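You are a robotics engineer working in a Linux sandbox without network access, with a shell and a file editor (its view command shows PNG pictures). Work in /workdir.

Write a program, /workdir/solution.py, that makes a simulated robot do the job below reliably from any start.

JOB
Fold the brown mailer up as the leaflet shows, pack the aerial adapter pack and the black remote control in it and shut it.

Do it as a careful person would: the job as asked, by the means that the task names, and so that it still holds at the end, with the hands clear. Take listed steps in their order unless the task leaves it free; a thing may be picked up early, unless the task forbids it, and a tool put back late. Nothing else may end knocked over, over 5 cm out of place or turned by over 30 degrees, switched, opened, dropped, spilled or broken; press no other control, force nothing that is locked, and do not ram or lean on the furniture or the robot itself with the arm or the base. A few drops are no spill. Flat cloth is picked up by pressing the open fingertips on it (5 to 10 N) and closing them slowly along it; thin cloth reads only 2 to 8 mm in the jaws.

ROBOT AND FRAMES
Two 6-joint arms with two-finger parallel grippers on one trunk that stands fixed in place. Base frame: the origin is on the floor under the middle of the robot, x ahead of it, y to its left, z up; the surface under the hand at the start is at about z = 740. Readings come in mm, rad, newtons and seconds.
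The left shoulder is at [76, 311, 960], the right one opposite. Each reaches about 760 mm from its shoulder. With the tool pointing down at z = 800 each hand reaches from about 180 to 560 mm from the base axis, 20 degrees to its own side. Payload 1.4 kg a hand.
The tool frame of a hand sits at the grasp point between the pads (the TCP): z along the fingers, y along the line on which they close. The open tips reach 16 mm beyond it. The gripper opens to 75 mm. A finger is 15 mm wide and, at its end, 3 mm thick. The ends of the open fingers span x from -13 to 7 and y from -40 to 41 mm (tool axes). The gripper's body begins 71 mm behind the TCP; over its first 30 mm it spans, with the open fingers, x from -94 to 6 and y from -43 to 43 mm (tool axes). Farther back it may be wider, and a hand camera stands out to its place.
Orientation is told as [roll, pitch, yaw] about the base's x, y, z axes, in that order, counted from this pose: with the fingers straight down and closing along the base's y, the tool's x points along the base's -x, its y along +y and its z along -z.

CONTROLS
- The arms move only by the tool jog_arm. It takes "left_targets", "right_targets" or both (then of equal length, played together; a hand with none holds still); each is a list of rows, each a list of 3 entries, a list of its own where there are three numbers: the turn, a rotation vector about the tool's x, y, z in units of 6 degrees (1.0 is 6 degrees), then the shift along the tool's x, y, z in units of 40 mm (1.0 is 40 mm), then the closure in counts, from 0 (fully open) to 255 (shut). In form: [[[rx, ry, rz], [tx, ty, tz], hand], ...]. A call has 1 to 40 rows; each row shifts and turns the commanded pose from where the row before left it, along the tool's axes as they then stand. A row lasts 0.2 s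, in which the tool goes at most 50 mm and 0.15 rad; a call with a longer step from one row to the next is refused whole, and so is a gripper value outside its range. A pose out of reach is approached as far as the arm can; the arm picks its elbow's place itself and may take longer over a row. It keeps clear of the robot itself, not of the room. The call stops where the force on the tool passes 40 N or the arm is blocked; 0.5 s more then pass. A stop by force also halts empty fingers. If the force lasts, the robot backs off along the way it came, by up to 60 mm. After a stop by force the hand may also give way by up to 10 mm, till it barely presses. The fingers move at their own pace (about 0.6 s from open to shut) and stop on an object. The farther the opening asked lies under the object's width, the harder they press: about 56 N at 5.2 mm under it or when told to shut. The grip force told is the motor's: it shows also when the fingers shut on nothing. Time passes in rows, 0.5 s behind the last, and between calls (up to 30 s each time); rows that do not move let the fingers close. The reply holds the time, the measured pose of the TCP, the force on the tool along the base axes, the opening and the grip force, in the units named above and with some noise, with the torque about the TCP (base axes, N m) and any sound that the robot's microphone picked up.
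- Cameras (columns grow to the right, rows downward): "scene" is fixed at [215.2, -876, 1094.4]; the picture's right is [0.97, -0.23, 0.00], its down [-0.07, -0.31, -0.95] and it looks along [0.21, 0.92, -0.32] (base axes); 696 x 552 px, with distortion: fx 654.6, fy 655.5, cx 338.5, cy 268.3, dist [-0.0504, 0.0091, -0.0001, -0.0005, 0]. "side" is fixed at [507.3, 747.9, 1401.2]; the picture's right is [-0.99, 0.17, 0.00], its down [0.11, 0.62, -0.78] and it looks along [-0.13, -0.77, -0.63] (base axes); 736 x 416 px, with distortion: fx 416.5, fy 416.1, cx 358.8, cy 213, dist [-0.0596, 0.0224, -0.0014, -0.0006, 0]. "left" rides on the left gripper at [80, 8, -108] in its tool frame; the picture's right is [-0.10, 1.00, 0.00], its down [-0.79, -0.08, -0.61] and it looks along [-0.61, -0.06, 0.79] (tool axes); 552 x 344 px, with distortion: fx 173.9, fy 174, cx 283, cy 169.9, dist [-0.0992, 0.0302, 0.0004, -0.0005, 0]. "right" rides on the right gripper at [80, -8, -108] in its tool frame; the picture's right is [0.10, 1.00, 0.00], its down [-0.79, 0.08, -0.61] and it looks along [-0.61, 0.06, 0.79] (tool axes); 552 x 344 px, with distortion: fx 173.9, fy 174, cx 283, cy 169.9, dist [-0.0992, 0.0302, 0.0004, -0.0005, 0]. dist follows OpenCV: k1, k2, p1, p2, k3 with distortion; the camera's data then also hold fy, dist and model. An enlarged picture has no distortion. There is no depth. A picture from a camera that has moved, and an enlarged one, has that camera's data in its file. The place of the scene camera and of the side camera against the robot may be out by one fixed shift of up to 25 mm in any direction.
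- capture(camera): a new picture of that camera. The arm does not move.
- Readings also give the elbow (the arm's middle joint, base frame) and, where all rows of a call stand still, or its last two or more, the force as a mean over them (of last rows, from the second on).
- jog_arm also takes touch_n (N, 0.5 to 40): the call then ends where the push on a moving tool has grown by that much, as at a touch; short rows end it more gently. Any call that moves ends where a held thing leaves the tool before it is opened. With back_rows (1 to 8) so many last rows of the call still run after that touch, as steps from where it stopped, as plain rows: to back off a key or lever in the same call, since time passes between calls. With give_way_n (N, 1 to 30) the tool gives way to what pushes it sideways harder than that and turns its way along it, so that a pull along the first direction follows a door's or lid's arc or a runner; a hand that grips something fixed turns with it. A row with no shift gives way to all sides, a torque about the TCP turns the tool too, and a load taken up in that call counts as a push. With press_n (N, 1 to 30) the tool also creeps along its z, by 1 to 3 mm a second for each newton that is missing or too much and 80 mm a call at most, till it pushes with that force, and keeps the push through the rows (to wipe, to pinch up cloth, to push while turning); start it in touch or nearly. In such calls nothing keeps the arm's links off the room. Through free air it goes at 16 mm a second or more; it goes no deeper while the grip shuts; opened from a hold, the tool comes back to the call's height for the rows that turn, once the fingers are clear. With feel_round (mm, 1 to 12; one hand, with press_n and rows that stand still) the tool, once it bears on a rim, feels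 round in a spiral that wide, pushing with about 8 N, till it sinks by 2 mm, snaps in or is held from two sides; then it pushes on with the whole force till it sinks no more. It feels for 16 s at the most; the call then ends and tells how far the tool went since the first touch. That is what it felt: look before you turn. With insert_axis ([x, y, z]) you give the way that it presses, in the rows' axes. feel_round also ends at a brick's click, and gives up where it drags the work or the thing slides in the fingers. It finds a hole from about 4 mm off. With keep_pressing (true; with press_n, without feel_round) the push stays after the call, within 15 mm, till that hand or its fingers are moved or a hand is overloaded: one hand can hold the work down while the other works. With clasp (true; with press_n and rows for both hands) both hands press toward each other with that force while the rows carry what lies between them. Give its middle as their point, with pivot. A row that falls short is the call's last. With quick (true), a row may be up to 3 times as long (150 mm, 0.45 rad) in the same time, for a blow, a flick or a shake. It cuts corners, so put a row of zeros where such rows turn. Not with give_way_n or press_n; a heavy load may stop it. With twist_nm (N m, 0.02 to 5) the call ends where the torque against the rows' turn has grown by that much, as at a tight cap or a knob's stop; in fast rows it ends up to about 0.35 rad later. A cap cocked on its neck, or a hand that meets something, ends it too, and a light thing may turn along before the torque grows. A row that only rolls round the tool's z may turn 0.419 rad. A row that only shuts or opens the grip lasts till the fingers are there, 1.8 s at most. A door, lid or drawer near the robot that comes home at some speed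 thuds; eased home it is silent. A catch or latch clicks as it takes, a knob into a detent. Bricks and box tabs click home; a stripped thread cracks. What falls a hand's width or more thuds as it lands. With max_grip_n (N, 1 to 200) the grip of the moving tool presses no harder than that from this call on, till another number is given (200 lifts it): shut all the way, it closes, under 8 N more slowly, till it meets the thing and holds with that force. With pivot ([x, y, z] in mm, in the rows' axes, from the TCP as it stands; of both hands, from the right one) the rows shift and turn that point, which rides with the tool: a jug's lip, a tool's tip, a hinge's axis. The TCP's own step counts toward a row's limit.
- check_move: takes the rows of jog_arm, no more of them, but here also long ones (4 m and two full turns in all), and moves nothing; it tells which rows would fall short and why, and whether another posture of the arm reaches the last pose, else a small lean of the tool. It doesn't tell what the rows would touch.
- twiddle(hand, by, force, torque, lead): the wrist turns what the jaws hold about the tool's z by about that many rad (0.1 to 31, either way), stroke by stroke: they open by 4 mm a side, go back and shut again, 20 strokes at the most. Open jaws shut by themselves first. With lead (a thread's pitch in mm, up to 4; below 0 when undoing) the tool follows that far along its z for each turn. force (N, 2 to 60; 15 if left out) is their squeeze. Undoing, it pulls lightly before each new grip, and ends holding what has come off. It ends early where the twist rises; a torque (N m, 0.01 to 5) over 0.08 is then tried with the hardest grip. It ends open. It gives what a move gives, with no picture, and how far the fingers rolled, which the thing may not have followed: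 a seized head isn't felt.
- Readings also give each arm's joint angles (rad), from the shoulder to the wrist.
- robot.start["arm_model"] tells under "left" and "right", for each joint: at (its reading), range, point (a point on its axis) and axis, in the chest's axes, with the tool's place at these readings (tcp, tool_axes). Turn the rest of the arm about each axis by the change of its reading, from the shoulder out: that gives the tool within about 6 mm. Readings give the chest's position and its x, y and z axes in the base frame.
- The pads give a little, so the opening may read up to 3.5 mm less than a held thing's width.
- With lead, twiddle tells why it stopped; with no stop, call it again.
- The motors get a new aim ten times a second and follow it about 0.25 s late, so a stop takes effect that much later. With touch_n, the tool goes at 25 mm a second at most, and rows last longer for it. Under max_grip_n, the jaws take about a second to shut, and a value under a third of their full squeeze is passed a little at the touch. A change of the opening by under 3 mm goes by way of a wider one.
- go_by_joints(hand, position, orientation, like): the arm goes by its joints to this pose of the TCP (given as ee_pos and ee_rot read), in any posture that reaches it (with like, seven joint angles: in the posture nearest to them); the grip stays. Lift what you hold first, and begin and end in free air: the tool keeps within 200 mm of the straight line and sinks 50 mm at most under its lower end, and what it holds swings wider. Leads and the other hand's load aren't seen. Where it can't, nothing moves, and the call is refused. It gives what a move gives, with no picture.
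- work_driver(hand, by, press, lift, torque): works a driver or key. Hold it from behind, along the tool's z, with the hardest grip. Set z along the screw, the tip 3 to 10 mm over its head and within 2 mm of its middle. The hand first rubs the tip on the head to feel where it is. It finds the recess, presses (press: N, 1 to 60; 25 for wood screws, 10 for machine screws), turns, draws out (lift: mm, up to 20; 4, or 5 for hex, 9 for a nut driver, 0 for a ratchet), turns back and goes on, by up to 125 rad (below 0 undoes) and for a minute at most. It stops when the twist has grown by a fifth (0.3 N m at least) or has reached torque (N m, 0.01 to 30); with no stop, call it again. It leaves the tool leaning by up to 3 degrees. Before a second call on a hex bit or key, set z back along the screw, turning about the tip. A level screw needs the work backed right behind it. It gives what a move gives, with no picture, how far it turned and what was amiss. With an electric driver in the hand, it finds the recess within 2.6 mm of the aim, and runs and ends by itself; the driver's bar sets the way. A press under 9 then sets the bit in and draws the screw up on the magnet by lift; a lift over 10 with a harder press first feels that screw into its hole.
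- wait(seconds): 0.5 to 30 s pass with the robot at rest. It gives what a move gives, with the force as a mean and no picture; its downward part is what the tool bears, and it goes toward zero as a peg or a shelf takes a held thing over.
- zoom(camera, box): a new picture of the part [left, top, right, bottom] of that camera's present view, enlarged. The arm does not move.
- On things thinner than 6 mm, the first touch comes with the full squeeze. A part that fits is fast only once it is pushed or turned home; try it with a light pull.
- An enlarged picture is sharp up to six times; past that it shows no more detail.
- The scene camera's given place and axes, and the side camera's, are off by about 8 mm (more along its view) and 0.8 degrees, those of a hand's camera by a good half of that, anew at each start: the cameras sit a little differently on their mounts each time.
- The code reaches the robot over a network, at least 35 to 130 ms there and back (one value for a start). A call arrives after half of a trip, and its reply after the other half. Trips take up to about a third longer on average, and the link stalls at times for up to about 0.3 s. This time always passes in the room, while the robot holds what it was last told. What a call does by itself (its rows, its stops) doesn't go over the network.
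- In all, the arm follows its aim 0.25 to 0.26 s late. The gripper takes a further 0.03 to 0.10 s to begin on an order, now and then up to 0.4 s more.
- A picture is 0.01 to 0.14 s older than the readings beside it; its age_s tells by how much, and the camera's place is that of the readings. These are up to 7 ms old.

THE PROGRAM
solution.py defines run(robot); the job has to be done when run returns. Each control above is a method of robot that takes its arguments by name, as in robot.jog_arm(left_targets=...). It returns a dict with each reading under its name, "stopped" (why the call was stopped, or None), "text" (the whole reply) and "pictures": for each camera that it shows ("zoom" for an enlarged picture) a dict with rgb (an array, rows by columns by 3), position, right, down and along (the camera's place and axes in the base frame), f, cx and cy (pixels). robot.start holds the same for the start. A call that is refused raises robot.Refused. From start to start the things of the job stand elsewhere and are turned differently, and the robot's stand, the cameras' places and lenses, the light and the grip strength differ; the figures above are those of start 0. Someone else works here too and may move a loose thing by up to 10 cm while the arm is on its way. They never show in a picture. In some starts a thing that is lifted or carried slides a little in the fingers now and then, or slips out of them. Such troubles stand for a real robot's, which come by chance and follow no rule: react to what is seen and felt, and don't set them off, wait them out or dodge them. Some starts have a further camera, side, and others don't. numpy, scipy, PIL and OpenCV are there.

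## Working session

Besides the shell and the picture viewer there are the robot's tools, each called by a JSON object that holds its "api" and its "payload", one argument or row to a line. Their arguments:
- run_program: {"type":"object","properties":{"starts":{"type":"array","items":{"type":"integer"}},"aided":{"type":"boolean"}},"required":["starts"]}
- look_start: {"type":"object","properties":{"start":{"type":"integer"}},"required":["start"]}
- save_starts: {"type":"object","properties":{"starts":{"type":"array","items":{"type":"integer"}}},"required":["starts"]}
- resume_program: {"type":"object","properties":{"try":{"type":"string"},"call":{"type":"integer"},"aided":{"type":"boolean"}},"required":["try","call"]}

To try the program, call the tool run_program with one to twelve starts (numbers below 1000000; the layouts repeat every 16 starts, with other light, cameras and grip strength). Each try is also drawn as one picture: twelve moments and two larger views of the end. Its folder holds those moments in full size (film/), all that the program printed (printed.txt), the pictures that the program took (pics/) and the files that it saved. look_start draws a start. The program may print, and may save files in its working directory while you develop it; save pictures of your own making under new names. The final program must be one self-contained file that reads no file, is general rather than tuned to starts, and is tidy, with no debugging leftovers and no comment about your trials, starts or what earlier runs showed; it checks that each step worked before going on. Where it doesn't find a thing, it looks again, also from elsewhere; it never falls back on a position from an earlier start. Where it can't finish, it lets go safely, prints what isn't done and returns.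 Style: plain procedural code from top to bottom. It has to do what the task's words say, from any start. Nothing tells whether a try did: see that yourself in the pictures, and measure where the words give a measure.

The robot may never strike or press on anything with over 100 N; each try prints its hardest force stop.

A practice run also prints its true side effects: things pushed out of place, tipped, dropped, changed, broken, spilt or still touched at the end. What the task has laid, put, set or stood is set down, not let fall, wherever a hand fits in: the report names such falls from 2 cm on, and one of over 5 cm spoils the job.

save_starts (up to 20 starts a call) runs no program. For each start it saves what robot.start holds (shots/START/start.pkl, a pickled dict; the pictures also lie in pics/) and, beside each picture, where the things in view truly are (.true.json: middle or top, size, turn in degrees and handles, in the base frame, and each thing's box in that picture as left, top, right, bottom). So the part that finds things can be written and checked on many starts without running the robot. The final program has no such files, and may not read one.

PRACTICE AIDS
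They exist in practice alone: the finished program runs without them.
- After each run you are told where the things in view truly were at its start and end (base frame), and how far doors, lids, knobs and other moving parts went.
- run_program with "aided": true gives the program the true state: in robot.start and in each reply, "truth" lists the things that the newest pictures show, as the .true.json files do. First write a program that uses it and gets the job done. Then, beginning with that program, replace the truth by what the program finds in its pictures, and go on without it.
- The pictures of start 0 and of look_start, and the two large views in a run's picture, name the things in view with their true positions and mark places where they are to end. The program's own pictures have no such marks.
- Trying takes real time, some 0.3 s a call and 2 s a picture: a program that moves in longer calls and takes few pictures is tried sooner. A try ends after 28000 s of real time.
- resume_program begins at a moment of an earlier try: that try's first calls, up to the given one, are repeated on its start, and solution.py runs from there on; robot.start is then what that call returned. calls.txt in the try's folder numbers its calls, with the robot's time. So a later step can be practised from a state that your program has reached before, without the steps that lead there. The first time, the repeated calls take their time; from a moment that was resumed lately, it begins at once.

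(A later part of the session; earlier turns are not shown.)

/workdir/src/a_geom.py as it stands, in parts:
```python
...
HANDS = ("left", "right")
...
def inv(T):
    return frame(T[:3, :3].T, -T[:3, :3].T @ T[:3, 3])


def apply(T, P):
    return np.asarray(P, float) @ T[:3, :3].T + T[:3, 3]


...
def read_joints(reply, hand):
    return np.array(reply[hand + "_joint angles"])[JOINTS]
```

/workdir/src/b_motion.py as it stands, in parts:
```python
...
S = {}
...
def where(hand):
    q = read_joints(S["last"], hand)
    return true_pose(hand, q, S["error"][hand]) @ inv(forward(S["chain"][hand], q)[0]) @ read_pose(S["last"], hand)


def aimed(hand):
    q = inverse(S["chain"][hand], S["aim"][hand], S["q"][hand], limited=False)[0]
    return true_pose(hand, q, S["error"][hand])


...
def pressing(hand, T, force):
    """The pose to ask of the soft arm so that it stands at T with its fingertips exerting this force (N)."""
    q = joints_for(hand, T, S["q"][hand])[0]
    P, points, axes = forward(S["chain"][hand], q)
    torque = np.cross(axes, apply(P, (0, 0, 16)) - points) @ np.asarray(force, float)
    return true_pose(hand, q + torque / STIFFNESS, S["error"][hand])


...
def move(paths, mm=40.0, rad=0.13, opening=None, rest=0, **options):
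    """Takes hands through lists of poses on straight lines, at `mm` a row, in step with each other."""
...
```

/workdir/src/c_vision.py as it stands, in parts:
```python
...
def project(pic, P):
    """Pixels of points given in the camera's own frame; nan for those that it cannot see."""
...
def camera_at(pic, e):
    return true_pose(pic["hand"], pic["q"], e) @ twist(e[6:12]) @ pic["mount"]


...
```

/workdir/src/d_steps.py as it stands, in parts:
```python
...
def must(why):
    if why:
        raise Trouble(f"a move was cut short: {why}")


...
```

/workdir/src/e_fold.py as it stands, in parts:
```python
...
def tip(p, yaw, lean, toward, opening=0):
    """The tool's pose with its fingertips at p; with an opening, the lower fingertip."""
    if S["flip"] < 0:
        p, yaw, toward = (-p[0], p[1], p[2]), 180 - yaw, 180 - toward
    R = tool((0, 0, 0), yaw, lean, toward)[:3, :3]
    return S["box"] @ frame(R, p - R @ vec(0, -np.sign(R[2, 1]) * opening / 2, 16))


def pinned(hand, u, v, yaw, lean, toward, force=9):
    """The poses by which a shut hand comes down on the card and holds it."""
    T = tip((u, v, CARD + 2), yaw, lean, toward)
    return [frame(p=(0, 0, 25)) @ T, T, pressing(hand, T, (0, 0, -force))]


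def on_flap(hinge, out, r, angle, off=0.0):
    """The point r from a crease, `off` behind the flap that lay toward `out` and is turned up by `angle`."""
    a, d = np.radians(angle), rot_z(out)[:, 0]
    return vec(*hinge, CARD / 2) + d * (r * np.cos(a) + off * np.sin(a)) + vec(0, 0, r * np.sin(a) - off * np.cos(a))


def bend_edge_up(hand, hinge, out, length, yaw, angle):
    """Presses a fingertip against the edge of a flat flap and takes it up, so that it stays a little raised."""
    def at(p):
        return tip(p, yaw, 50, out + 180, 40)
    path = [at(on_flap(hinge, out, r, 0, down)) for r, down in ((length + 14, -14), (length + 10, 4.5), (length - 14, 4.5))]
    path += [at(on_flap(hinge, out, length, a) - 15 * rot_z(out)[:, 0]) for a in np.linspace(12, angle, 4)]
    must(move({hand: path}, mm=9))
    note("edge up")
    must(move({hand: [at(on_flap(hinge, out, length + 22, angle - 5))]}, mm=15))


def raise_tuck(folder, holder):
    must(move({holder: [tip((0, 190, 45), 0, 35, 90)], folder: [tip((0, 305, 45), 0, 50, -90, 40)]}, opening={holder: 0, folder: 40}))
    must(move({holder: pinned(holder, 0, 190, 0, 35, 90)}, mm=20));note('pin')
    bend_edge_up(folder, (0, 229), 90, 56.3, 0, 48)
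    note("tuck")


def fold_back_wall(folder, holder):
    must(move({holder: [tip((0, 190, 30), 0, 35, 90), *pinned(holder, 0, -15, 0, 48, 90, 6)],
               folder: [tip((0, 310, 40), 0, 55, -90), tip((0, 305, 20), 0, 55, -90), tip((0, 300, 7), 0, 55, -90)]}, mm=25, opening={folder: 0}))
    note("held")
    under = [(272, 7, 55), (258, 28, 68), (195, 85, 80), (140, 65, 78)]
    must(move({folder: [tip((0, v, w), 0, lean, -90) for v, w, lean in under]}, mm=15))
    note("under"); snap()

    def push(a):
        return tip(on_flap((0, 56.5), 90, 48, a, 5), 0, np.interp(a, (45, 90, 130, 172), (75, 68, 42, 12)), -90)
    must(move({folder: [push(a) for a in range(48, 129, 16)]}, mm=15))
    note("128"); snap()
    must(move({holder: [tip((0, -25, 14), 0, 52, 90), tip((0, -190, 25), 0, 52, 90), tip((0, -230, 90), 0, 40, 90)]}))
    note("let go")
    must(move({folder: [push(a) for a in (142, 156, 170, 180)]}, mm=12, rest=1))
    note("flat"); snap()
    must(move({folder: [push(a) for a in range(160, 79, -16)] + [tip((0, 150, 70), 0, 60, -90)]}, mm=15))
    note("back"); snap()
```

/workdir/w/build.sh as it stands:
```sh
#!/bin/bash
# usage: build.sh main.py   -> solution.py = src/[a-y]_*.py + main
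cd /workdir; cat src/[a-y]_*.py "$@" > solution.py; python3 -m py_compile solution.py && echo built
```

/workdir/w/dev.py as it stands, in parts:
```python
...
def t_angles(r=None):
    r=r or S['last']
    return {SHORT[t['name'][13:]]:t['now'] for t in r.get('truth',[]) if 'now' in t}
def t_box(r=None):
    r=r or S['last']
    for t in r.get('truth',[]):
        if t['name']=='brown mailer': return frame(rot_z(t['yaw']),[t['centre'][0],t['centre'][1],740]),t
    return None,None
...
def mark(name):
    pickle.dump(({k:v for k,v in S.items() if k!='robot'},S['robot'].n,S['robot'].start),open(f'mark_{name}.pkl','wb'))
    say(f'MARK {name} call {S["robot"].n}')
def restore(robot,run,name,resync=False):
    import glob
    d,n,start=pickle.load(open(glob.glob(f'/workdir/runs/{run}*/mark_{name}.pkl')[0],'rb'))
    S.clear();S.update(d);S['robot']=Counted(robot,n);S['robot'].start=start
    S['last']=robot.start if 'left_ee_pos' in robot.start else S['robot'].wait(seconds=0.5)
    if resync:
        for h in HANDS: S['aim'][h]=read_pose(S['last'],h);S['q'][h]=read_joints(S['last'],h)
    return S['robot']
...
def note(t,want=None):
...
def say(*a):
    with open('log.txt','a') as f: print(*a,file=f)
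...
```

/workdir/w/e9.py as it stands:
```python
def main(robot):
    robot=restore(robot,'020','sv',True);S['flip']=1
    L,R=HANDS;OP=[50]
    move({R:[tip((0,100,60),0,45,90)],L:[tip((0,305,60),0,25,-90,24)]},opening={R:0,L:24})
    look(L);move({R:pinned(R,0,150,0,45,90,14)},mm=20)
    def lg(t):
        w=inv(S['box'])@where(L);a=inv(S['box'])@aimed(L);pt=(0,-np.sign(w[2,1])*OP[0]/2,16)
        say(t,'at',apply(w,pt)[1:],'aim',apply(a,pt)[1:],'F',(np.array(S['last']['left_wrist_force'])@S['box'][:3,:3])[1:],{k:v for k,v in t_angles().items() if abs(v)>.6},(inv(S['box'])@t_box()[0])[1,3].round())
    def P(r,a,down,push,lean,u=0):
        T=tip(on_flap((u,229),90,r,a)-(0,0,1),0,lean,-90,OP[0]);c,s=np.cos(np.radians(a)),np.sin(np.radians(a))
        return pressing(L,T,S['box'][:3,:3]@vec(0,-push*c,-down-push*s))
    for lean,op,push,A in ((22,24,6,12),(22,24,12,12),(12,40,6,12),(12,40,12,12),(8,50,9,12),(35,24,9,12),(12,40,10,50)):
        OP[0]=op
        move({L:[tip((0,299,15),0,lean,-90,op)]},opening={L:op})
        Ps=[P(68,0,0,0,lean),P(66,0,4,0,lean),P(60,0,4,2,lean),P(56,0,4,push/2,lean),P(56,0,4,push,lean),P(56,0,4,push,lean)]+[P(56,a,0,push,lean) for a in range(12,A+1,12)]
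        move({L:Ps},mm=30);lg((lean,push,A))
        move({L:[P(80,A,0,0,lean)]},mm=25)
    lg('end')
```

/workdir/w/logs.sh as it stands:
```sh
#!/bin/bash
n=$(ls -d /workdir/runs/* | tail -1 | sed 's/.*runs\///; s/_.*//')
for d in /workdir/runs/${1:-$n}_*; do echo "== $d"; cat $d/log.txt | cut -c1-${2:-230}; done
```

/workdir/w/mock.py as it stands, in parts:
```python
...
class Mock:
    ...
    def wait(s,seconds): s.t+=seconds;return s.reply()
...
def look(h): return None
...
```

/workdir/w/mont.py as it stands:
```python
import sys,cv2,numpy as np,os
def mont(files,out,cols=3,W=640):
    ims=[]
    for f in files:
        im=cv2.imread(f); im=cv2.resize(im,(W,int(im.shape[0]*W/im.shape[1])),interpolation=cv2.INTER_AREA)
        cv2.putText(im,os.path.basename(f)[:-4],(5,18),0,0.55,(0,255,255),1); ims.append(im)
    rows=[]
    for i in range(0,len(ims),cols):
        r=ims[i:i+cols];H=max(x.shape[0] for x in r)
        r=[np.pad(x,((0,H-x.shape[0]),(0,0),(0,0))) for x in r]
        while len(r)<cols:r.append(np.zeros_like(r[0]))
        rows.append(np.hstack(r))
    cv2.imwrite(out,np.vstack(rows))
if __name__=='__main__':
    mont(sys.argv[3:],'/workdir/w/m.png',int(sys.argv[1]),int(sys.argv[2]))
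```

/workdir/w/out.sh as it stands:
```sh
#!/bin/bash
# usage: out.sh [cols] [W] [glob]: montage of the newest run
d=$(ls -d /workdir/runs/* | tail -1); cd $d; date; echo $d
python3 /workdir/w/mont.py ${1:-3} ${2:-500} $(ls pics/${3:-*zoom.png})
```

{"api": "resume_program", "payload": {
  "try": "018_start15",
  "call": 52,
  "aided": true
}}

```text
start 15: the program ran to its end; ended at 121 s after 24 calls; force stops 0; side effects: kit box lid is still touched; picture: runs/024_start15/film.png
truly, at the start (base frame, mm): brown mailer middle [297.0, -20.0, 741.0], turned -88.0 degrees; aerial adapter pack middle [283.0, -416.0, 750.0], turned 65.0 degrees; brown mailer inside top [301.0, -20.0, 743.0], turned -88.0 degrees; black remote control middle [354.0, 287.0, 749.0], turned -84.0 degrees; brown mailer right inner wall middle [306.0, -214.0, 741.0], turned to 0.0 degrees (shut 90.0, open 0.0); brown mailer right wall top middle [304.0, -179.0, 741.0], turned to 0.0 degrees (shut 90.0, open 0.0); brown mailer right outer wall middle [303.0, -145.0, 741.0], turned to -0.0 degrees (shut 90.0, open 0.0); brown mailer left outer wall middle [292.0, 105.0, 741.0], turned to -0.0 degrees (shut 90.0, open 0.0); brown mailer left wall top middle [290.0, 140.0, 741.0], turned to 0.0 degrees (shut 90.0, open 0.0); brown mailer right back ear middle [389.0, -131.0, 741.0], turned to 0.0 degrees (shut 90.0, open 0.0); brown mailer left back ear middle [379.0, 99.0, 741.0], turned to 0.0 degrees (shut 90.0, open 0.0); brown mailer left inner wall middle [289.0, 174.0, 741.0], turned to 0.0 degrees (shut 90.0, open 0.0); brown mailer right front ear middle [216.0, -138.0, 741.0], turned to -0.0 degrees (shut 90.0, open 0.0); brown mailer left front ear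 middle [206.0, 91.0, 741.0], turned to -0.0 degrees (shut 90.0, open 0.0); brown mailer back wall middle [385.0, -16.0, 741.0], turned to -0.0 degrees (shut 90.0, open 0.0); brown mailer left lid wing middle [467.0, 93.0, 741.0], turned to 0.0 degrees (shut 90.0, open 0.0)
truly, at the end (base frame, mm): brown mailer middle [383.0, -89.0, 742.0], turned -10.0 degrees; aerial adapter pack middle [283.0, -416.0, 750.0], turned 65.0 degrees; brown mailer inside top [384.0, -86.0, 743.0], turned -10.0 degrees; black remote control middle [354.0, 287.0, 749.0], turned -84.0 degrees; brown mailer lid middle [415.0, 82.0, 741.0], turned to 0.0 degrees (shut 90.0, open 0.0); brown mailer back wall middle [399.0, -3.0, 741.0], turned to -0.0 degrees (shut 90.0, open 0.0); brown mailer tuck flap middle [430.0, 163.0, 742.0], turned to 0.3 degrees (shut 90.0, open 0.0); brown mailer right lid wing middle [518.0, 64.0, 742.0], turned to 0.3 degrees (shut 90.0, open 0.0); brown mailer left lid wing middle [311.0, 101.0, 742.0], turned to 0.2 degrees (shut 90.0, open 0.0); brown mailer right back ear middle [512.0, -25.0, 742.0], turned to 0.2 degrees (shut 90.0, open 0.0); brown mailer left back ear middle [286.0, 16.0, 742.0], turned to 0.1 degrees (shut 90.0, open 0.0); brown mailer right outer wall middle [506.0, -112.0, 742.0], turned to -0.0 degrees (shut 90.0, open 0.0); brown mailer left outer wall middle [260.0, -67.0, 742.0], turned to 0.0 degrees (shut 90.0, open 0.0); brown mailer right wall top middle [540.0, -118.0, 742.0], turned to 0.0 degrees (shut 90.0, open 0.0); brown mailer left wall top middle [226.0, -61.0, 742.0], turned to 0.0 degrees (shut 90.0, open 0.0); brown mailer front wall middle [367.0, -176.0, 742.0], turned to 0.0 degrees (shut 90.0, open 0.0)
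truly, parts that move: brown mailer right inner wall turns from 90 (shut) to 0 (open) degrees: 0 at the start, 0 to 0 on the way, 0 at the end; brown mailer right wall top turns from 90 (shut) to 0 (open) degrees: 0 at the start, 0 to 0 on the way, 0 at the end; brown mailer right outer wall turns from 90 (shut) to 0 (open) degrees: -0 at the start, -0 to -0 on the way, -0 at the end; brown mailer left outer wall turns from 90 (shut) to 0 (open) degrees: -0 at the start, -0 to -0 on the way, 0 at the end; brown mailer left wall top turns from 90 (shut) to 0 (open) degrees: 0 at the start, 0 to 0 on the way, 0 at the end; brown mailer right back ear turns from 90 (shut) to 0 (open) degrees: 0 at the start, 0 to 0.2 on the way, 0.2 at the end; brown mailer left back ear turns from 90 (shut) to 0 (open) degrees: 0 at the start, 0 to 0.1 on the way, 0.1 at the end; brown mailer left inner wall turns from 90 (shut) to 0 (open) degrees: 0 at the start, 0 to 0 on the way, -0 at the end
```

```bash
cd /workdir && w/logs.sh
```

```text
== /workdir/runs/024_start15
(22, 6, 12) at [280.8   4.3] aim [260.1  14. ] F [ 4.5 -0.8] {} 0.0
(22, 12, 12) at [278.5   3.8] aim [237.  17.] F [ 9.4 -1. ] {} -1.0
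(12, 6, 12) at [280.5   4.9] aim [258.1  12. ] F [ 5.8 -3.2] {'tuck': 3.1} -1.0
(12, 12, 12) at [278.3   3. ] aim [232.9  13.3] F [ 8.7 -1.8] {'tuck': 1.3} -1.0
(8, 9, 12) at [278.9   3.8] aim [244.3  11. ] F [ 7.6 -2.2] {'tuck': 2.8} -1.0
(35, 9, 12) at [263.9  10.7] aim [252.6  16.8] F [ 0.7 -1.3] {} -1.0
(12, 10, 50) at [243.7  24.1] aim [241.9  26.5] F [ 0.2 -0.2] {} -1.0
end at [276.5  59.1] aim [280.4  61.8] F [-0.2 -1.1] {} -1.0
```

```bash
cd /workdir && for r in 009 010 011 012; do echo == $r; cut -c1-170 runs/${r}*/printed.txt | head -12; done; sed -n '/^def run/,$p' runs/011*/solution.py | cut -c1-260 | head -30
```

```text
== 009
L t=6.1 L tip[-60.8  81.3   1.9] lag[-0.8  1.2 21.9] F[-1.6 -2.8  9.7] w0.1 box[297.0, -20.0, 742.0],-88.0,0 {}
dn t=9.3 R tip[151.3  82.9   0.3] lag[-0.7  0.9  2.3] F[ 0.9 -0.1  3.7] w0.0 box[297.0, -20.0, 742.0],-88.0,0 {}
u140 t=10.1 R tip[141.9  83.2   0.4] lag[1.8 1.1 1.5] F[ 2.3 -2.2  2.6] w0.0 L tip[-61.   81.5   2. ] lag[-1.   1.5 22. ] F[-0.8 -1.1  9.3] w0.1 box[297.0, -20.0, 742.0],
u136 t=10.9 R tip[141.4  83.1   0.5] lag[5.3 1.  1.6] F[ 2.5 -0.6  2.8] w0.0 L tip[-60.9  81.5   2. ] lag[-0.9  1.4 22. ] F[-1.7 -2.3  9.9] w0.1 box[297.0, -20.0, 742.0],
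u132 t=11.7 R tip[141.4  83.4   0.5] lag[9.2 1.2 1.6] F[4.8 0.8 3.4] w0.0 L tip[-60.9  81.5   2. ] lag[-0.9  1.4 22. ] F[-1.3 -2.6  8.4] w0.1 box[297.0, -20.0, 742.0],-88
a5 t=12.7 R tip[141.5  83.4   0.8] lag[ 9.3  1.3 -3.4] F[3.3 0.8 0.3] w0.0 box[297.0, -20.0, 742.0],-88.0,0 {}
a10 t=13.6 R tip[139.   82.3   3.6] lag[ 7.   0.3 -4.7] F[ 1.  -0.2 -0.8] w0.0 box[297.0, -20.0, 742.0],-88.0,0 {}
a15 t=14.6 R tip[135.   82.7   7.5] lag[ 3.7  0.6 -4.8] F[-0.3  0.4  0.2] w0.0 box[297.0, -20.0, 742.0],-88.0,0 {}
a20 t=15.4 R tip[133.4  81.9  12.1] lag[ 3.  -0.2 -4. ] F[ 0.6  0.1 -1.3] w0.0 box[297.0, -20.0, 742.0],-88.0,0 {}
a30 t=16.4 R tip[130.7  80.8  18.4] lag[ 3.1 -1.2 -4.6] F[0.8 0.5 0. ] w0.0 box[297.0, -20.0, 742.0],-88.0,0 {}
a45 t=17.6 R tip[123.5  80.5  26.5] lag[ 2.2 -1.6 -4.8] F[ 0.   0.6 -0.4] w0.0 box[297.0, -20.0, 742.0],-88.0,0 {}
a60 t=18.8 R tip[116.7  81.2  32.2] lag[ 3.8 -0.9 -4.5] F[ 0.3 -0.4 -0.5] w0.0 box[297.0, -20.0, 742.0],-88.0,0 {}
== 010
L t=6.3 L tip[-60.8  81.5   1.8] lag[-0.8  1.4 26.8] F[-1.1 -2.8 11.2] w0.1 box[297.0, -20.0, 742.0],-88.0,0 {}
dn0 [148.8  84.1   2.3] [0.1, -1.1, 5.8] None [297.0, -20.0, 742.0] {}
u138 [147.4  83.1   3.2] [-1.1, -4.2, 3.9] None [297.0, -20.0, 742.0] {}
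u130 [138.3  83.    3.4] [-2.8, -2.6, 2.9] None [297.0, -20.0, 742.0] {}
z4 [133.3  82.7   3.6] [0.8, -0.1, 0.3] None [297.0, -20.0, 742.0] {}
z8 [133.2  82.    4.3] [0.5, -0.7, -0.1] None [297.0, -20.0, 742.0] {}
z12 [133.9  82.    8.3] [-0.2, 0.5, -0.6] None [297.0, -20.0, 742.0] {}
z18 [132.6  82.3  15. ] [0.3, 0.4, -0.8] None [297.0, -20.0, 742.0] {}
rel [162.8  82.   23.1] [0.1, 0.6, -0.2] None [297.0, -20.0, 742.0] {}
dn25 [148.5  82.7   0.4] [-2.4, -2.6, 4.6] None [297.0, -20.0, 742.0] {}
u138 [147.1  82.6   0.8] [0.5, -3.8, 3.0] None [297.0, -20.0, 742.0] {}
u130 [139.4  83.2   1. ] [1.0, -2.3, 4.0] None [297.0, -20.0, 742.0] {}
== 011
L t=6.3 L tip[-70.1  82.4   1.6] lag[-0.1  2.3 26.6] F[-1.8 -3.8 12.1] w0.1 box[297.0, -20.0, 742.0],-88.0,0 {}
in [139.5  86.8   1.8] [0.9, -5.2, 4.2] None [297.0, -20.0, 742.0] {}
a15 [138.7  86.8   6.6] [1.1, -4.1, 0.4] None [297.0, -19.0, 742.0] {'back ear+': 4.5}
a30 [135.9  86.6  14.5] [-0.8, -3.6, -0.5] None [298.0, -18.0, 742.0] {'back ear+': 13.4}
a45 [131.1  87.4  21.8] [2.4, -6.2, -1.3] None [298.0, -16.0, 741.0] {'back ear+': 21.3}
rel [140.3  79.8  45.4] [1.4, -0.1, -0.7] None [298.0, -16.0, 742.0] {'back ear+': 4.5}
wait [140.2  79.7  45.2] [0.3, 0.6, -0.8] None [298.0, -16.0, 742.0] {'back ear+': 4.5}
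in [139.   88.6   2. ] [0.4, -3.1, 3.1] None [298.0, -16.0, 742.0] {'back ear+': 4.5}
a90 [94.4 82.5 36.3] [-2.8, -2.0, 0.7] None [298.0, -16.0, 742.0] {'back ear+': 75.4}
rel [140.3  82.6  50.7] [-1.6, -0.1, 0.0] None [298.0, -16.0, 742.0] {'back ear+': 36.4}
wait [140.2  82.7  50.7] [-0.6, 0.5, 1.0] None [298.0, -16.0, 742.0] {'back ear+': 36.4}
in [127.9  81.6   5.3] [-0.2, 0.7, 0.4] None [298.0, -16.0, 742.0] {'back ear+': 36.4}
== 012
L t=6.2 L tip[-79.4  82.5   1.1] lag[ 0.7  2.3 31.1] F[-1.6 -3.5 14.2] w0.1 box[297.0, -20.0, 742.0],-88.0,0 {}
in [139.6  86.5   1.8] [0.5, -6.3, 4.2] None [297.0, -20.0, 742.0] {}
a60 [129.1  87.5  28.1] [0.5, -8.2, 3.1] None [298.0, -18.0, 742.0] {'back ear+': 29.2}
rel [135.5  79.5  50.9] [2.1, 0.1, -1.2] None [298.0, -18.0, 742.0] {'back ear+': 10.2}
in [137.8  82.    4.1] [-0.9, -2.9, 0.6] None [298.0, -18.0, 742.0] {'back ear+': 8.9}
MARK a call 8
a90 [98.1 81.3 36.2] [0.1, -1.3, -0.5] None [298.0, -18.0, 742.0] {'back ear+': 74.2}
   rel [124.3  82.4  21.9] [0.6, -0.5, 0.2] None [298.0, -18.0, 742.0] {'back ear+': 42.3}
a115 [78.  80.5 37. ] [-1.9, -0.8, 0.0] None [298.0, -18.0, 742.0] {'back ear+': 105.3}
   rel [124.2  81.5  19.5] [0.8, -0.3, 1.0] None [298.0, -18.0, 742.0] {'back ear+': 52.5}
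a135 [64.7 79.1 31. ] [-0.7, -0.9, 1.5] None [298.0, -18.0, 742.0] {'back ear+': 127.6}
   rel [125.8  82.6  20.3] [-2.1, 0.2, 1.3] None [298.0, -18.0, 742.0] {'back ear+': 64.4}
def run(robot):
    begin(robot);cal15()
    send({'left':steps(S['aim']['left'],tool([300,150,900],-60)),'right':steps(S['aim']['right'],tool([300,-220,900],45))},{'left':[255],'right':[counts(40)]})
    robot.capture(camera='right')
    follow('left',[tipat((-70,80,25),0),tipat((-70,80,-25),0)],mm=15);log(f'L','left')
    pt=(0,-20,16)
    o=(90,50,180,pt)
    def lg(t):
        w=inv(S['box'])@where('right');print(t,apply(w,pt),S['last']['right_wrist_force'],S['last']['stopped'],t_box()[1]['centre'],{k:round(v,1) for k,v in t_angles().items() if abs(v)>.5})
    def pol(r,a): return (90+r*np.cos(np.radians(a)),82,1.5+r*np.sin(np.radians(a)))
    follow('right',[tipat((152,82,25),*o),tipat((150,82,-3),*o),tipat((128,82,-3),*o)],mm=10);lg('in')
    for a in (15,30,45):
        follow('right',[tipat(pol(38,a+5),*o)],mm=3);lg(f'a{a}')
    follow('right',[tipat(pol(70,45),*o)],mm=10);lg('rel')
    S['last']=robot.wait(seconds=2);lg('wait')
    snap(r=70,c=(120,80,25))
    a0=t_angles()['back ear+']
    if a0<8:
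        follow('right',[tipat((155,82,25),*o),tipat((150,82,-3),*o),tipat((128,82,-3),*o)],mm=10);lg('in')
        follow('right',[tipat(pol(38,a),*o) for a in range(10,91,10)],mm=3);lg('a90')
    else:
        follow('right',[tipat((155,82,25),*o),tipat((150,82,2),*o),tipat((130,82,2),*o)],mm=10);lg('in')
        follow('right',[tipat(pol(40,a),*o) for a in range(10,91,10)],mm=5);lg('a90')
    snap(r=70,c=(120,80,25))
    follow('right',[tipat(pol(65,80),*o),tipat(pol(70,45),*o)],mm=10);lg('rel')
    S['last']=robot.wait(seconds=2);lg('wait')
    snap(r=70,c=(120,80,25))
    o=(90,30,180,pt)
    follow('right',[tipat((155,82,25),*o),tipat((150,82,4),*o),tipat((130,82,5),*o)],mm=10,opening=40);lg('in')
    pt=(0,0,16);o=(90,30,180,pt)
```

```bash
cd /workdir && cut -c1-120 runs/010*/printed.txt | tail -n +13; sed -n '/^def run/,$p' runs/010*/solution.py | cut -c1-220 | tail -n +5
```

```text
z4 [139.1  83.1   1.4] [-0.4, -2.4, -0.6] None [297.0, -20.0, 742.0] {}
z8 [139.4  81.8   2.1] [-0.2, -0.7, -0.3] None [297.0, -20.0, 742.0] {'back ear+': 0.3}
z12 [135.7  81.6   7.8] [-1.0, 0.1, -0.3] None [297.0, -20.0, 742.0] {'back ear+': 0.3}
z18 [133.   81.8  14.3] [0.1, -0.5, -0.1] None [297.0, -20.0, 742.0] {'back ear+': 0.3}
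rel [159.7  80.4  21.9] [-1.3, 0.0, -1.0] None [297.0, -20.0, 742.0] {'back ear+': 0.3}
dn50 [148.6  81.7   1.3] [-2.9, -0.3, 3.4] None [297.0, -20.0, 742.0] {'back ear+': 0.3}
u138 [143.5  83.9   1.7] [0.5, -4.2, 3.1] None [297.0, -20.0, 742.0] {'back ear+': 0.3}
u130 [139.3  84.9   1.9] [0.6, -5.9, 2.8] None [297.0, -19.0, 742.0] {'back ear+': 0.3}
z4 [139.3  84.8   2.2] [0.7, -4.7, 1.4] None [297.0, -19.0, 742.0] {}
z8 [139.3  84.7   4. ] [1.7, -3.8, -0.2] None [297.0, -19.0, 742.0] {'back ear+': 2.0}
z12 [139.1  84.6   7. ] [1.4, -3.9, -0.7] None [297.0, -19.0, 742.0] {'back ear+': 5.0}
z18 [138.6  84.6  11.8] [1.4, -2.3, -1.8] None [297.0, -19.0, 742.0] {'back ear+': 10.1}
rel [160.7  79.2  20.3] [-0.4, -0.6, -1.1] None [297.0, -19.0, 742.0] {}
    follow('left',[tipat((-60,80,25),0),tipat((-60,80,-25),0)],mm=15);log(f'L','left')
    for lean in (0,25,50):
        o=(90,lean,180,(0,-15,16))
        def lg(t):
            w=inv(S['box'])@where('right');print(t,apply(w,o[3]),S['last']['right_wrist_force'],S['last']['stopped'],t_box()[1]['centre'],{k:round(v,1) for k,v in t_angles().items() if abs(v)>.2})
        follow('right',[tipat((152,82,25),*o),tipat((150,82,-3),*o)],mm=15);lg(f'dn{lean}')
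        for u in (138,130):
            follow('right',[tipat((u,82,-3),*o)],mm=4);lg(f'u{u}')
        snap(r=40,c=(140,80,15))
        for z in (4,8,12,18):
            follow('right',[tipat((130,82,z),*o)],mm=3);lg(f'z{z}')
        snap(r=40,c=(140,80,15))
        follow('right',[tipat((160,82,25),*o)],mm=10);lg('rel')
        if t_angles().get('back ear+',0)>3:break
```

```bash
cd /workdir && python3 - <<'E'
p='w/e9.py';s=open(p).read()
s=s[:s.index("    for lean,op,push")]+'''    OP[0]=op=40
    for lean,z,past in ((50,-8,14),(50,-14,14),(42,-8,14),(57,-8,14),(50,-8,24),(50,-4,14)):
        Q=lambda v,w:tip((0,v,w),0,lean,-90,op)
        move({L:[Q(300,15)]},opening={L:op})
        move({L:[Q(297,z),Q(285-past,z)]},mm=9);lg((lean,z,past))
        move({L:[Q(285-past,16)]},mm=9);lg('   up')
        move({L:[Q(305,20)]},mm=25)
    lg('end')
'''
open(p,'w').write(s)
E
w/build.sh w/dev.py w/e9.py
```

```text
built
```

{"api": "resume_program", "payload": {
  "try": "018_start15",
  "call": 52,
  "aided": true
}}

```text
start 15: the program ran to its end; ended at 122 s after 27 calls; force stops 0; side effects: kit box lid is still touched; picture: runs/025_start15/film.png
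truly, at the start (base frame, mm): brown mailer middle [297.0, -20.0, 741.0], turned -88.0 degrees; aerial adapter pack middle [283.0, -416.0, 750.0], turned 65.0 degrees; brown mailer inside top [301.0, -20.0, 743.0], turned -88.0 degrees; black remote control middle [354.0, 287.0, 749.0], turned -84.0 degrees; brown mailer right inner wall middle [306.0, -214.0, 741.0], turned to 0.0 degrees (shut 90.0, open 0.0); brown mailer right wall top middle [304.0, -179.0, 741.0], turned to 0.0 degrees (shut 90.0, open 0.0); brown mailer right outer wall middle [303.0, -145.0, 741.0], turned to -0.0 degrees (shut 90.0, open 0.0); brown mailer left outer wall middle [292.0, 105.0, 741.0], turned to -0.0 degrees (shut 90.0, open 0.0); brown mailer left wall top middle [290.0, 140.0, 741.0], turned to 0.0 degrees (shut 90.0, open 0.0); brown mailer right back ear middle [389.0, -131.0, 741.0], turned to 0.0 degrees (shut 90.0, open 0.0); brown mailer left back ear middle [379.0, 99.0, 741.0], turned to 0.0 degrees (shut 90.0, open 0.0); brown mailer left inner wall middle [289.0, 174.0, 741.0], turned to 0.0 degrees (shut 90.0, open 0.0); brown mailer right front ear middle [216.0, -138.0, 741.0], turned to -0.0 degrees (shut 90.0, open 0.0); brown mailer left front ear middle [206.0, 91.0, 741.0], turned to -0.0 degrees (shut 90.0, open 0.0); brown mailer back wall middle [385.0, -16.0, 741.0], turned to -0.0 degrees (shut 90.0, open 0.0); brown mailer left lid wing middle [467.0, 93.0, 741.0], turned to 0.0 degrees (shut 90.0, open 0.0)
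truly, at the end (base frame, mm): brown mailer middle [383.0, -88.0, 742.0], turned -10.0 degrees; aerial adapter pack middle [283.0, -416.0, 750.0], turned 65.0 degrees; brown mailer inside top [384.0, -84.0, 743.0], turned -10.0 degrees; black remote control middle [354.0, 287.0, 749.0], turned -84.0 degrees; brown mailer lid middle [415.0, 83.0, 741.0], turned to 0.0 degrees (shut 90.0, open 0.0); brown mailer back wall middle [399.0, -1.0, 741.0], turned to -0.0 degrees (shut 90.0, open 0.0); brown mailer tuck flap middle [430.0, 165.0, 742.0], turned to 0.8 degrees (shut 90.0, open 0.0); brown mailer right lid wing middle [519.0, 65.0, 742.0], turned to 0.2 degrees (shut 90.0, open 0.0); brown mailer left lid wing middle [312.0, 103.0, 742.0], turned to 0.2 degrees (shut 90.0, open 0.0); brown mailer right back ear middle [512.0, -24.0, 742.0], turned to 0.2 degrees (shut 90.0, open 0.0); brown mailer left back ear middle [286.0, 18.0, 742.0], turned to 0.1 degrees (shut 90.0, open 0.0); brown mailer right outer wall middle [506.0, -111.0, 742.0], turned to -0.0 degrees (shut 90.0, open 0.0); brown mailer left outer wall middle [261.0, -66.0, 742.0], turned to -0.0 degrees (shut 90.0, open 0.0); brown mailer right wall top middle [541.0, -117.0, 742.0], turned to 0.0 degrees (shut 90.0, open 0.0); brown mailer left wall top middle [226.0, -59.0, 742.0], turned to 0.0 degrees (shut 90.0, open 0.0); brown mailer front wall middle [368.0, -174.0, 742.0], turned to 0.0 degrees (shut 90.0, open 0.0)
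truly, parts that move: brown mailer right inner wall turns from 90 (shut) to 0 (open) degrees: 0 at the start, 0 to 0 on the way, 0 at the end; brown mailer right wall top turns from 90 (shut) to 0 (open) degrees: 0 at the start, 0 to 0 on the way, 0 at the end; brown mailer right outer wall turns from 90 (shut) to 0 (open) degrees: -0 at the start, -0 to -0 on the way, -0 at the end; brown mailer left outer wall turns from 90 (shut) to 0 (open) degrees: -0 at the start, -0 to -0 on the way, -0 at the end; brown mailer left wall top turns from 90 (shut) to 0 (open) degrees: 0 at the start, 0 to 0 on the way, 0 at the end; brown mailer right back ear turns from 90 (shut) to 0 (open) degrees: 0 at the start, 0 to 0.2 on the way, 0.2 at the end; brown mailer left back ear turns from 90 (shut) to 0 (open) degrees: 0 at the start, 0 to 0.1 on the way, 0.1 at the end; brown mailer left inner wall turns from 90 (shut) to 0 (open) degrees: 0 at the start, 0 to 0 on the way, -0 at the end
```

```bash
cd /workdir && w/logs.sh
```

```text
== /workdir/runs/025_start15
(50, -8, 14) at [283.8   3.6] aim [271.  -8.] F [5.5 4.7] {} 0.0
   up at [281.4   9.6] aim [271.  16.] F [ 3.5 -1.6] {'tuck': 4.3} 0.0
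(50, -14, 14) at [290.4   3. ] aim [271. -14.] F [7.8 7.6] {'tuck': 0.8} 0.0
   up at [281.3   8.8] aim [271.  16.] F [ 2.3 -1. ] {'tuck': 4.1} 0.0
(42, -8, 14) at [282.1   2.8] aim [271.  -8.] F [5.1 6.6] {'tuck': 0.9} 0.0
   up at [273.   10.5] aim [271.  16.] F [0.2 0.1] {'tuck': 0.8} 0.0
(57, -8, 14) at [284.3   4.2] aim [271.  -8.] F [3.2 2.4] {'tuck': 0.8} 0.0
   up at [281.5  10. ] aim [271.  16.] F [ 3.3 -1.4] {'tuck': 4.8} 0.0
(50, -8, 24) at [280.5   3.3] aim [261.  -8.] F [8.5 6.4] {'tuck': 0.7} 0.0
   up at [280.5   5.9] aim [261.  16.] F [ 5.8 -0.6] {'tuck': 1.6} 0.0
(50, -4, 14) at [281.4   4. ] aim [271.  -4.] F [4.2 3.5] {'tuck': 1.2} 0.0
   up at [281.2   8. ] aim [271.  16.] F [ 2.5 -2.4] {'tuck': 4.2} 0.0
end at [304.4  21.6] aim [305.  20.] F [-1.   0.6] {'tuck': 0.8} 0.0
```

```bash
cd /workdir && python3 - <<'E'
p='src/e_fold.py';s=open(p).read()
a=s.index('def bend_edge_up');b=s.index('def fold_back_wall')
s=s[:a]+'''def bend_edge_up(hand, hinge, out, length, yaw, angle):
    """Presses a fingertip against the edge of a flat flap and takes it up, so that it stays a little raised."""
    def at(r, a, off=0.0):
        return tip(on_flap(hinge, out, r, a, off), yaw, 60, out + 180, 40)
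    path = [at(length + 15, 0, -14), at(length + 12, 0, 7), at(length - 16, 0, 7), at(length - 16, 0, -16)]
    for a in np.linspace(24, angle, 3):
        along = at(1, a)[:3, 3] - at(0, a)[:3, 3]
        path.append(pressing(hand, at(length - 2, a, -6), -5 * along))
    must(move({hand: path}, mm=9))
    note("edge up")
    must(move({hand: [at(length + 20, angle - 8)]}, mm=15))


def raise_tuck(folder, holder):
    must(move({holder: [tip((0, 170, 45), 0, 35, 90)], folder: [tip((0, 305, 45), 0, 60, -90, 40)]}, opening={holder: 0, folder: 40}))
    must(move({holder: pinned(holder, 0, 170, 0, 35, 90)}, mm=20))
    bend_edge_up(folder, (0, 229), 90, 56.3, 0, 46)
    note("tuck")


'''+s[b:]
s=s.replace("tip((0, 190, 30), 0, 35, 90)","tip((0, 170, 30), 0, 35, 90)")
open(p,'w').write(s)
E
cat > w/e9.py <<'E'
def main(robot):
    robot=restore(robot,'020','sv',True);S['flip']=1
    L,R=HANDS
    move({R:[tip((0,100,60),0,45,90)],L:[tip((0,305,60),0,25,-90,24)]});look(L)
    raise_tuck(L,R)
    if t_angles()['tuck']>6: fold_back_wall(L,R);mark('back')
E
w/build.sh w/dev.py w/e9.py
```

```text
built
```

{"api": "resume_program", "payload": {
  "try": "018_start15",
  "call": 52,
  "aided": true
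}}

```text
start 15: the program ran to its end; ended at 97 s after 6 calls; force stops 0; side effects: kit box lid is still touched; picture: runs/026_start15/film.png
truly, at the start (base frame, mm): brown mailer middle [297.0, -20.0, 741.0], turned -88.0 degrees; aerial adapter pack middle [283.0, -416.0, 750.0], turned 65.0 degrees; brown mailer inside top [301.0, -20.0, 743.0], turned -88.0 degrees; black remote control middle [354.0, 287.0, 749.0], turned -84.0 degrees; brown mailer right inner wall middle [306.0, -214.0, 741.0], turned to 0.0 degrees (shut 90.0, open 0.0); brown mailer right wall top middle [304.0, -179.0, 741.0], turned to 0.0 degrees (shut 90.0, open 0.0); brown mailer right outer wall middle [303.0, -145.0, 741.0], turned to -0.0 degrees (shut 90.0, open 0.0); brown mailer left outer wall middle [292.0, 105.0, 741.0], turned to -0.0 degrees (shut 90.0, open 0.0); brown mailer left wall top middle [290.0, 140.0, 741.0], turned to 0.0 degrees (shut 90.0, open 0.0); brown mailer right back ear middle [389.0, -131.0, 741.0], turned to 0.0 degrees (shut 90.0, open 0.0); brown mailer left back ear middle [379.0, 99.0, 741.0], turned to 0.0 degrees (shut 90.0, open 0.0); brown mailer left inner wall middle [289.0, 174.0, 741.0], turned to 0.0 degrees (shut 90.0, open 0.0); brown mailer right front ear middle [216.0, -138.0, 741.0], turned to -0.0 degrees (shut 90.0, open 0.0); brown mailer left front ear middle [206.0, 91.0, 741.0], turned to -0.0 degrees (shut 90.0, open 0.0); brown mailer back wall middle [385.0, -16.0, 741.0], turned to -0.0 degrees (shut 90.0, open 0.0); brown mailer left lid wing middle [467.0, 93.0, 741.0], turned to 0.0 degrees (shut 90.0, open 0.0)
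truly, at the end (base frame, mm): brown mailer middle [383.0, -88.0, 742.0], turned -10.0 degrees; aerial adapter pack middle [283.0, -416.0, 750.0], turned 65.0 degrees; brown mailer inside top [384.0, -84.0, 743.0], turned -10.0 degrees; black remote control middle [354.0, 287.0, 749.0], turned -84.0 degrees; brown mailer lid middle [415.0, 83.0, 741.0], turned to 0.0 degrees (shut 90.0, open 0.0); brown mailer back wall middle [399.0, -1.0, 741.0], turned to -0.0 degrees (shut 90.0, open 0.0); brown mailer tuck flap middle [430.0, 165.0, 742.0], turned to 0.4 degrees (shut 90.0, open 0.0); brown mailer right lid wing middle [519.0, 65.0, 742.0], turned to 0.2 degrees (shut 90.0, open 0.0); brown mailer left lid wing middle [312.0, 103.0, 742.0], turned to 0.2 degrees (shut 90.0, open 0.0); brown mailer right back ear middle [512.0, -24.0, 742.0], turned to 0.1 degrees (shut 90.0, open 0.0); brown mailer left back ear middle [286.0, 18.0, 742.0], turned to 0.1 degrees (shut 90.0, open 0.0); brown mailer right outer wall middle [506.0, -111.0, 742.0], turned to -0.0 degrees (shut 90.0, open 0.0); brown mailer left outer wall middle [261.0, -66.0, 742.0], turned to -0.0 degrees (shut 90.0, open 0.0); brown mailer right wall top middle [541.0, -117.0, 742.0], turned to 0.0 degrees (shut 90.0, open 0.0); brown mailer left wall top middle [226.0, -59.0, 741.0], turned to 0.0 degrees (shut 90.0, open 0.0); brown mailer front wall middle [368.0, -174.0, 741.0], turned to 0.0 degrees (shut 90.0, open 0.0)
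truly, parts that move: brown mailer right inner wall turns from 90 (shut) to 0 (open) degrees: 0 at the start, 0 to 0 on the way, 0 at the end; brown mailer right wall top turns from 90 (shut) to 0 (open) degrees: 0 at the start, 0 to 0 on the way, 0 at the end; brown mailer right outer wall turns from 90 (shut) to 0 (open) degrees: -0 at the start, -0 to -0 on the way, -0 at the end; brown mailer left outer wall turns from 90 (shut) to 0 (open) degrees: -0 at the start, -0 to -0 on the way, -0 at the end; brown mailer left wall top turns from 90 (shut) to 0 (open) degrees: 0 at the start, 0 to 0 on the way, 0 at the end; brown mailer right back ear turns from 90 (shut) to 0 (open) degrees: 0 at the start, 0 to 0.1 on the way, 0.1 at the end; brown mailer left back ear turns from 90 (shut) to 0 (open) degrees: 0 at the start, 0 to 0.1 on the way, 0.1 at the end; brown mailer left inner wall turns from 90 (shut) to 0 (open) degrees: 0 at the start, 0 to 0 on the way, -0 at the end
```

```bash
cd /workdir && w/logs.sh; w/out.sh 4 420
```

```text
== /workdir/runs/026_start15
edge up t=96 L[-3 248 50]F[0 2 0]w40 R[2 166  4]F[0 0 10]w0 off0,0,1,z1,t0 
tuck t=97 L[2 275 68]F[-1 -1 0]w40 R[2 166  4]F[1 -1 10]w0 off0,0,1,z1,t0 
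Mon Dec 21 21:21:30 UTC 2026
/workdir/runs/026_start15
```

```bash
cd /workdir && cat >> w/dev.py <<'E'
def close_up(hand,P,k=40):
    """zoom of the hand's camera on the base-frame point P"""
    if 'cam' not in S: S['cam']={}
    if hand not in S['cam']: S['cam'][hand]={a:b for a,b in look(hand).items() if a in('f','fy','cx','cy','dist','mount')}
    p=dict(S['cam'][hand],hand=hand,q=read_joints(S['last'],hand));x=project(p,apply(inv(camera_at(p,S['error'][hand])),[P]))[0]
    return S['robot'].zoom(camera=hand,box=[int(max(0,x[0]-k)),int(max(0,x[1]-k*.62)),int(min(552,x[0]+k)),int(min(344,x[1]+k*.62))])
E
python3 - <<'E'
p='/workdir/w/e9.py'
open(p,'w').write('''def main(robot):
    robot=restore(robot,'020','sv',True);S['flip']=1
    L,R=HANDS;lean=58;op=40
    move({R:[tip((0,100,60),0,45,90)],L:[tip((0,305,40),0,lean,-90,op)]},opening={R:0,L:op})
    move({R:pinned(R,0,170,0,35,90,14)},mm=20)
    def lg(t):
        w=inv(S['box'])@where(L);a=inv(S['box'])@aimed(L);pt=(0,-np.sign(w[2,1])*20,16)
        close_up(L,apply(where(L),pt),28)
        say(t,'at',apply(w,pt)[1:],'aim',apply(a,pt)[1:],'F',(np.array(S['last']['left_wrist_force'])@S['box'][:3,:3])[1:],{k:v for k,v in t_angles(S['robot'].wait(seconds=.5)).items() if abs(v)>.6},(inv(S['box'])@t_box()[0])[1,3].round())
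    Q=lambda v,w:tip((0,v,w),0,lean,-90,op)
    move({L:[Q(300,15),Q(297,-6)]},mm=9);lg('dn')
    for v,w in ((269,-6),(269,8),(269,16),(269,21),(268,26),(267,31),(266,36),(264,42)):
        move({L:[Q(v,w)]},mm=9);lg('')
''')
E
w/build.sh w/dev.py w/e9.py
```

```text
built
```

{"api": "resume_program", "payload": {
  "try": "018_start15",
  "call": 52,
  "aided": true
}}

```text
start 15: the program ran to its end; ended at 110 s after 30 calls; force stops 0; side effects: kit box lid is still touched; picture: runs/027_start15/film.png
truly, at the start (base frame, mm): brown mailer middle [297.0, -20.0, 741.0], turned -88.0 degrees; aerial adapter pack middle [283.0, -416.0, 750.0], turned 65.0 degrees; brown mailer inside top [301.0, -20.0, 743.0], turned -88.0 degrees; black remote control middle [354.0, 287.0, 749.0], turned -84.0 degrees; brown mailer right inner wall middle [306.0, -214.0, 741.0], turned to 0.0 degrees (shut 90.0, open 0.0); brown mailer right wall top middle [304.0, -179.0, 741.0], turned to 0.0 degrees (shut 90.0, open 0.0); brown mailer right outer wall middle [303.0, -145.0, 741.0], turned to -0.0 degrees (shut 90.0, open 0.0); brown mailer left outer wall middle [292.0, 105.0, 741.0], turned to -0.0 degrees (shut 90.0, open 0.0); brown mailer left wall top middle [290.0, 140.0, 741.0], turned to 0.0 degrees (shut 90.0, open 0.0); brown mailer right back ear middle [389.0, -131.0, 741.0], turned to 0.0 degrees (shut 90.0, open 0.0); brown mailer left back ear middle [379.0, 99.0, 741.0], turned to 0.0 degrees (shut 90.0, open 0.0); brown mailer left inner wall middle [289.0, 174.0, 741.0], turned to 0.0 degrees (shut 90.0, open 0.0); brown mailer right front ear middle [216.0, -138.0, 741.0], turned to -0.0 degrees (shut 90.0, open 0.0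); brown mailer left front ear middle [206.0, 91.0, 741.0], turned to -0.0 degrees (shut 90.0, open 0.0); brown mailer back wall middle [385.0, -16.0, 741.0], turned to -0.0 degrees (shut 90.0, open 0.0); brown mailer left lid wing middle [467.0, 93.0, 741.0], turned to 0.0 degrees (shut 90.0, open 0.0)
truly, at the end (base frame, mm): brown mailer middle [383.0, -88.0, 742.0], turned -10.0 degrees; aerial adapter pack middle [283.0, -416.0, 750.0], turned 65.0 degrees; brown mailer inside top [384.0, -84.0, 743.0], turned -10.0 degrees; black remote control middle [354.0, 287.0, 749.0], turned -84.0 degrees; brown mailer lid middle [415.0, 84.0, 741.0], turned to 0.0 degrees (shut 90.0, open 0.0); brown mailer tuck flap middle [430.0, 165.0, 742.0], turned to 0.5 degrees (shut 90.0, open 0.0); brown mailer back wall middle [399.0, -1.0, 741.0], turned to -0.0 degrees (shut 90.0, open 0.0); brown mailer right lid wing middle [519.0, 65.0, 742.0], turned to 0.2 degrees (shut 90.0, open 0.0); brown mailer left lid wing middle [312.0, 103.0, 742.0], turned to 0.2 degrees (shut 90.0, open 0.0); brown mailer right back ear middle [512.0, -24.0, 742.0], turned to 0.1 degrees (shut 90.0, open 0.0); brown mailer left back ear middle [286.0, 18.0, 742.0], turned to 0.1 degrees (shut 90.0, open 0.0); brown mailer right outer wall middle [506.0, -111.0, 741.0], turned to -0.0 degrees (shut 90.0, open 0.0); brown mailer left outer wall middle [261.0, -66.0, 742.0], turned to -0.0 degrees (shut 90.0, open 0.0); brown mailer right wall top middle [541.0, -117.0, 741.0], turned to 0.0 degrees (shut 90.0, open 0.0); brown mailer left wall top middle [226.0, -59.0, 741.0], turned to 0.0 degrees (shut 90.0, open 0.0); brown mailer front wall middle [368.0, -174.0, 741.0], turned to 0.0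 degrees (shut 90.0, open 0.0)
truly, parts that move: brown mailer right inner wall turns from 90 (shut) to 0 (open) degrees: 0 at the start, 0 to 0 on the way, 0 at the end; brown mailer right wall top turns from 90 (shut) to 0 (open) degrees: 0 at the start, 0 to 0 on the way, 0 at the end; brown mailer right outer wall turns from 90 (shut) to 0 (open) degrees: -0 at the start, -0 to -0 on the way, -0 at the end; brown mailer left outer wall turns from 90 (shut) to 0 (open) degrees: -0 at the start, -0 to -0 on the way, -0 at the end; brown mailer left wall top turns from 90 (shut) to 0 (open) degrees: 0 at the start, 0 to 0 on the way, 0 at the end; brown mailer right back ear turns from 90 (shut) to 0 (open) degrees: 0 at the start, 0 to 0.1 on the way, 0.1 at the end; brown mailer left back ear turns from 90 (shut) to 0 (open) degrees: 0 at the start, 0 to 0.1 on the way, 0.1 at the end; brown mailer left inner wall turns from 90 (shut) to 0 (open) degrees: 0 at the start, 0 to 0 on the way, -0 at the end
```

```bash
cd /workdir && w/logs.sh; w/out.sh 3 520
```

```text
== /workdir/runs/027_start15
dn at [298.2   4.3] aim [297.  -6.] F [0.6 4. ] {} 0.0
 at [281.6   4.7] aim [269.  -6.] F [6.9 4.4] {} 0.0
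 at [281.6   5.6] aim [269.   8.] F [3.5 0.1] {} 0.0
 at [281.1  10. ] aim [269.  16.] F [ 4.5 -2.4] {'tuck': 4.2} 0.0
 at [272.9  15.1] aim [269.  21.] F [-0.   0.8] {} 0.0
 at [268.1  23.7] aim [268.  26.] F [ 1.4 -0.5] {} 0.0
 at [266.9  28.2] aim [267.  31.] F [0.2 0.3] {} 0.0
 at [266.4  33.5] aim [266.  36.] F [ 0.2 -0.9] {} 0.0
 at [264.1  39.3] aim [264.  42.] F [ 0.1 -0.6] {} 0.0
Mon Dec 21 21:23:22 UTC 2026
/workdir/runs/027_start15
```

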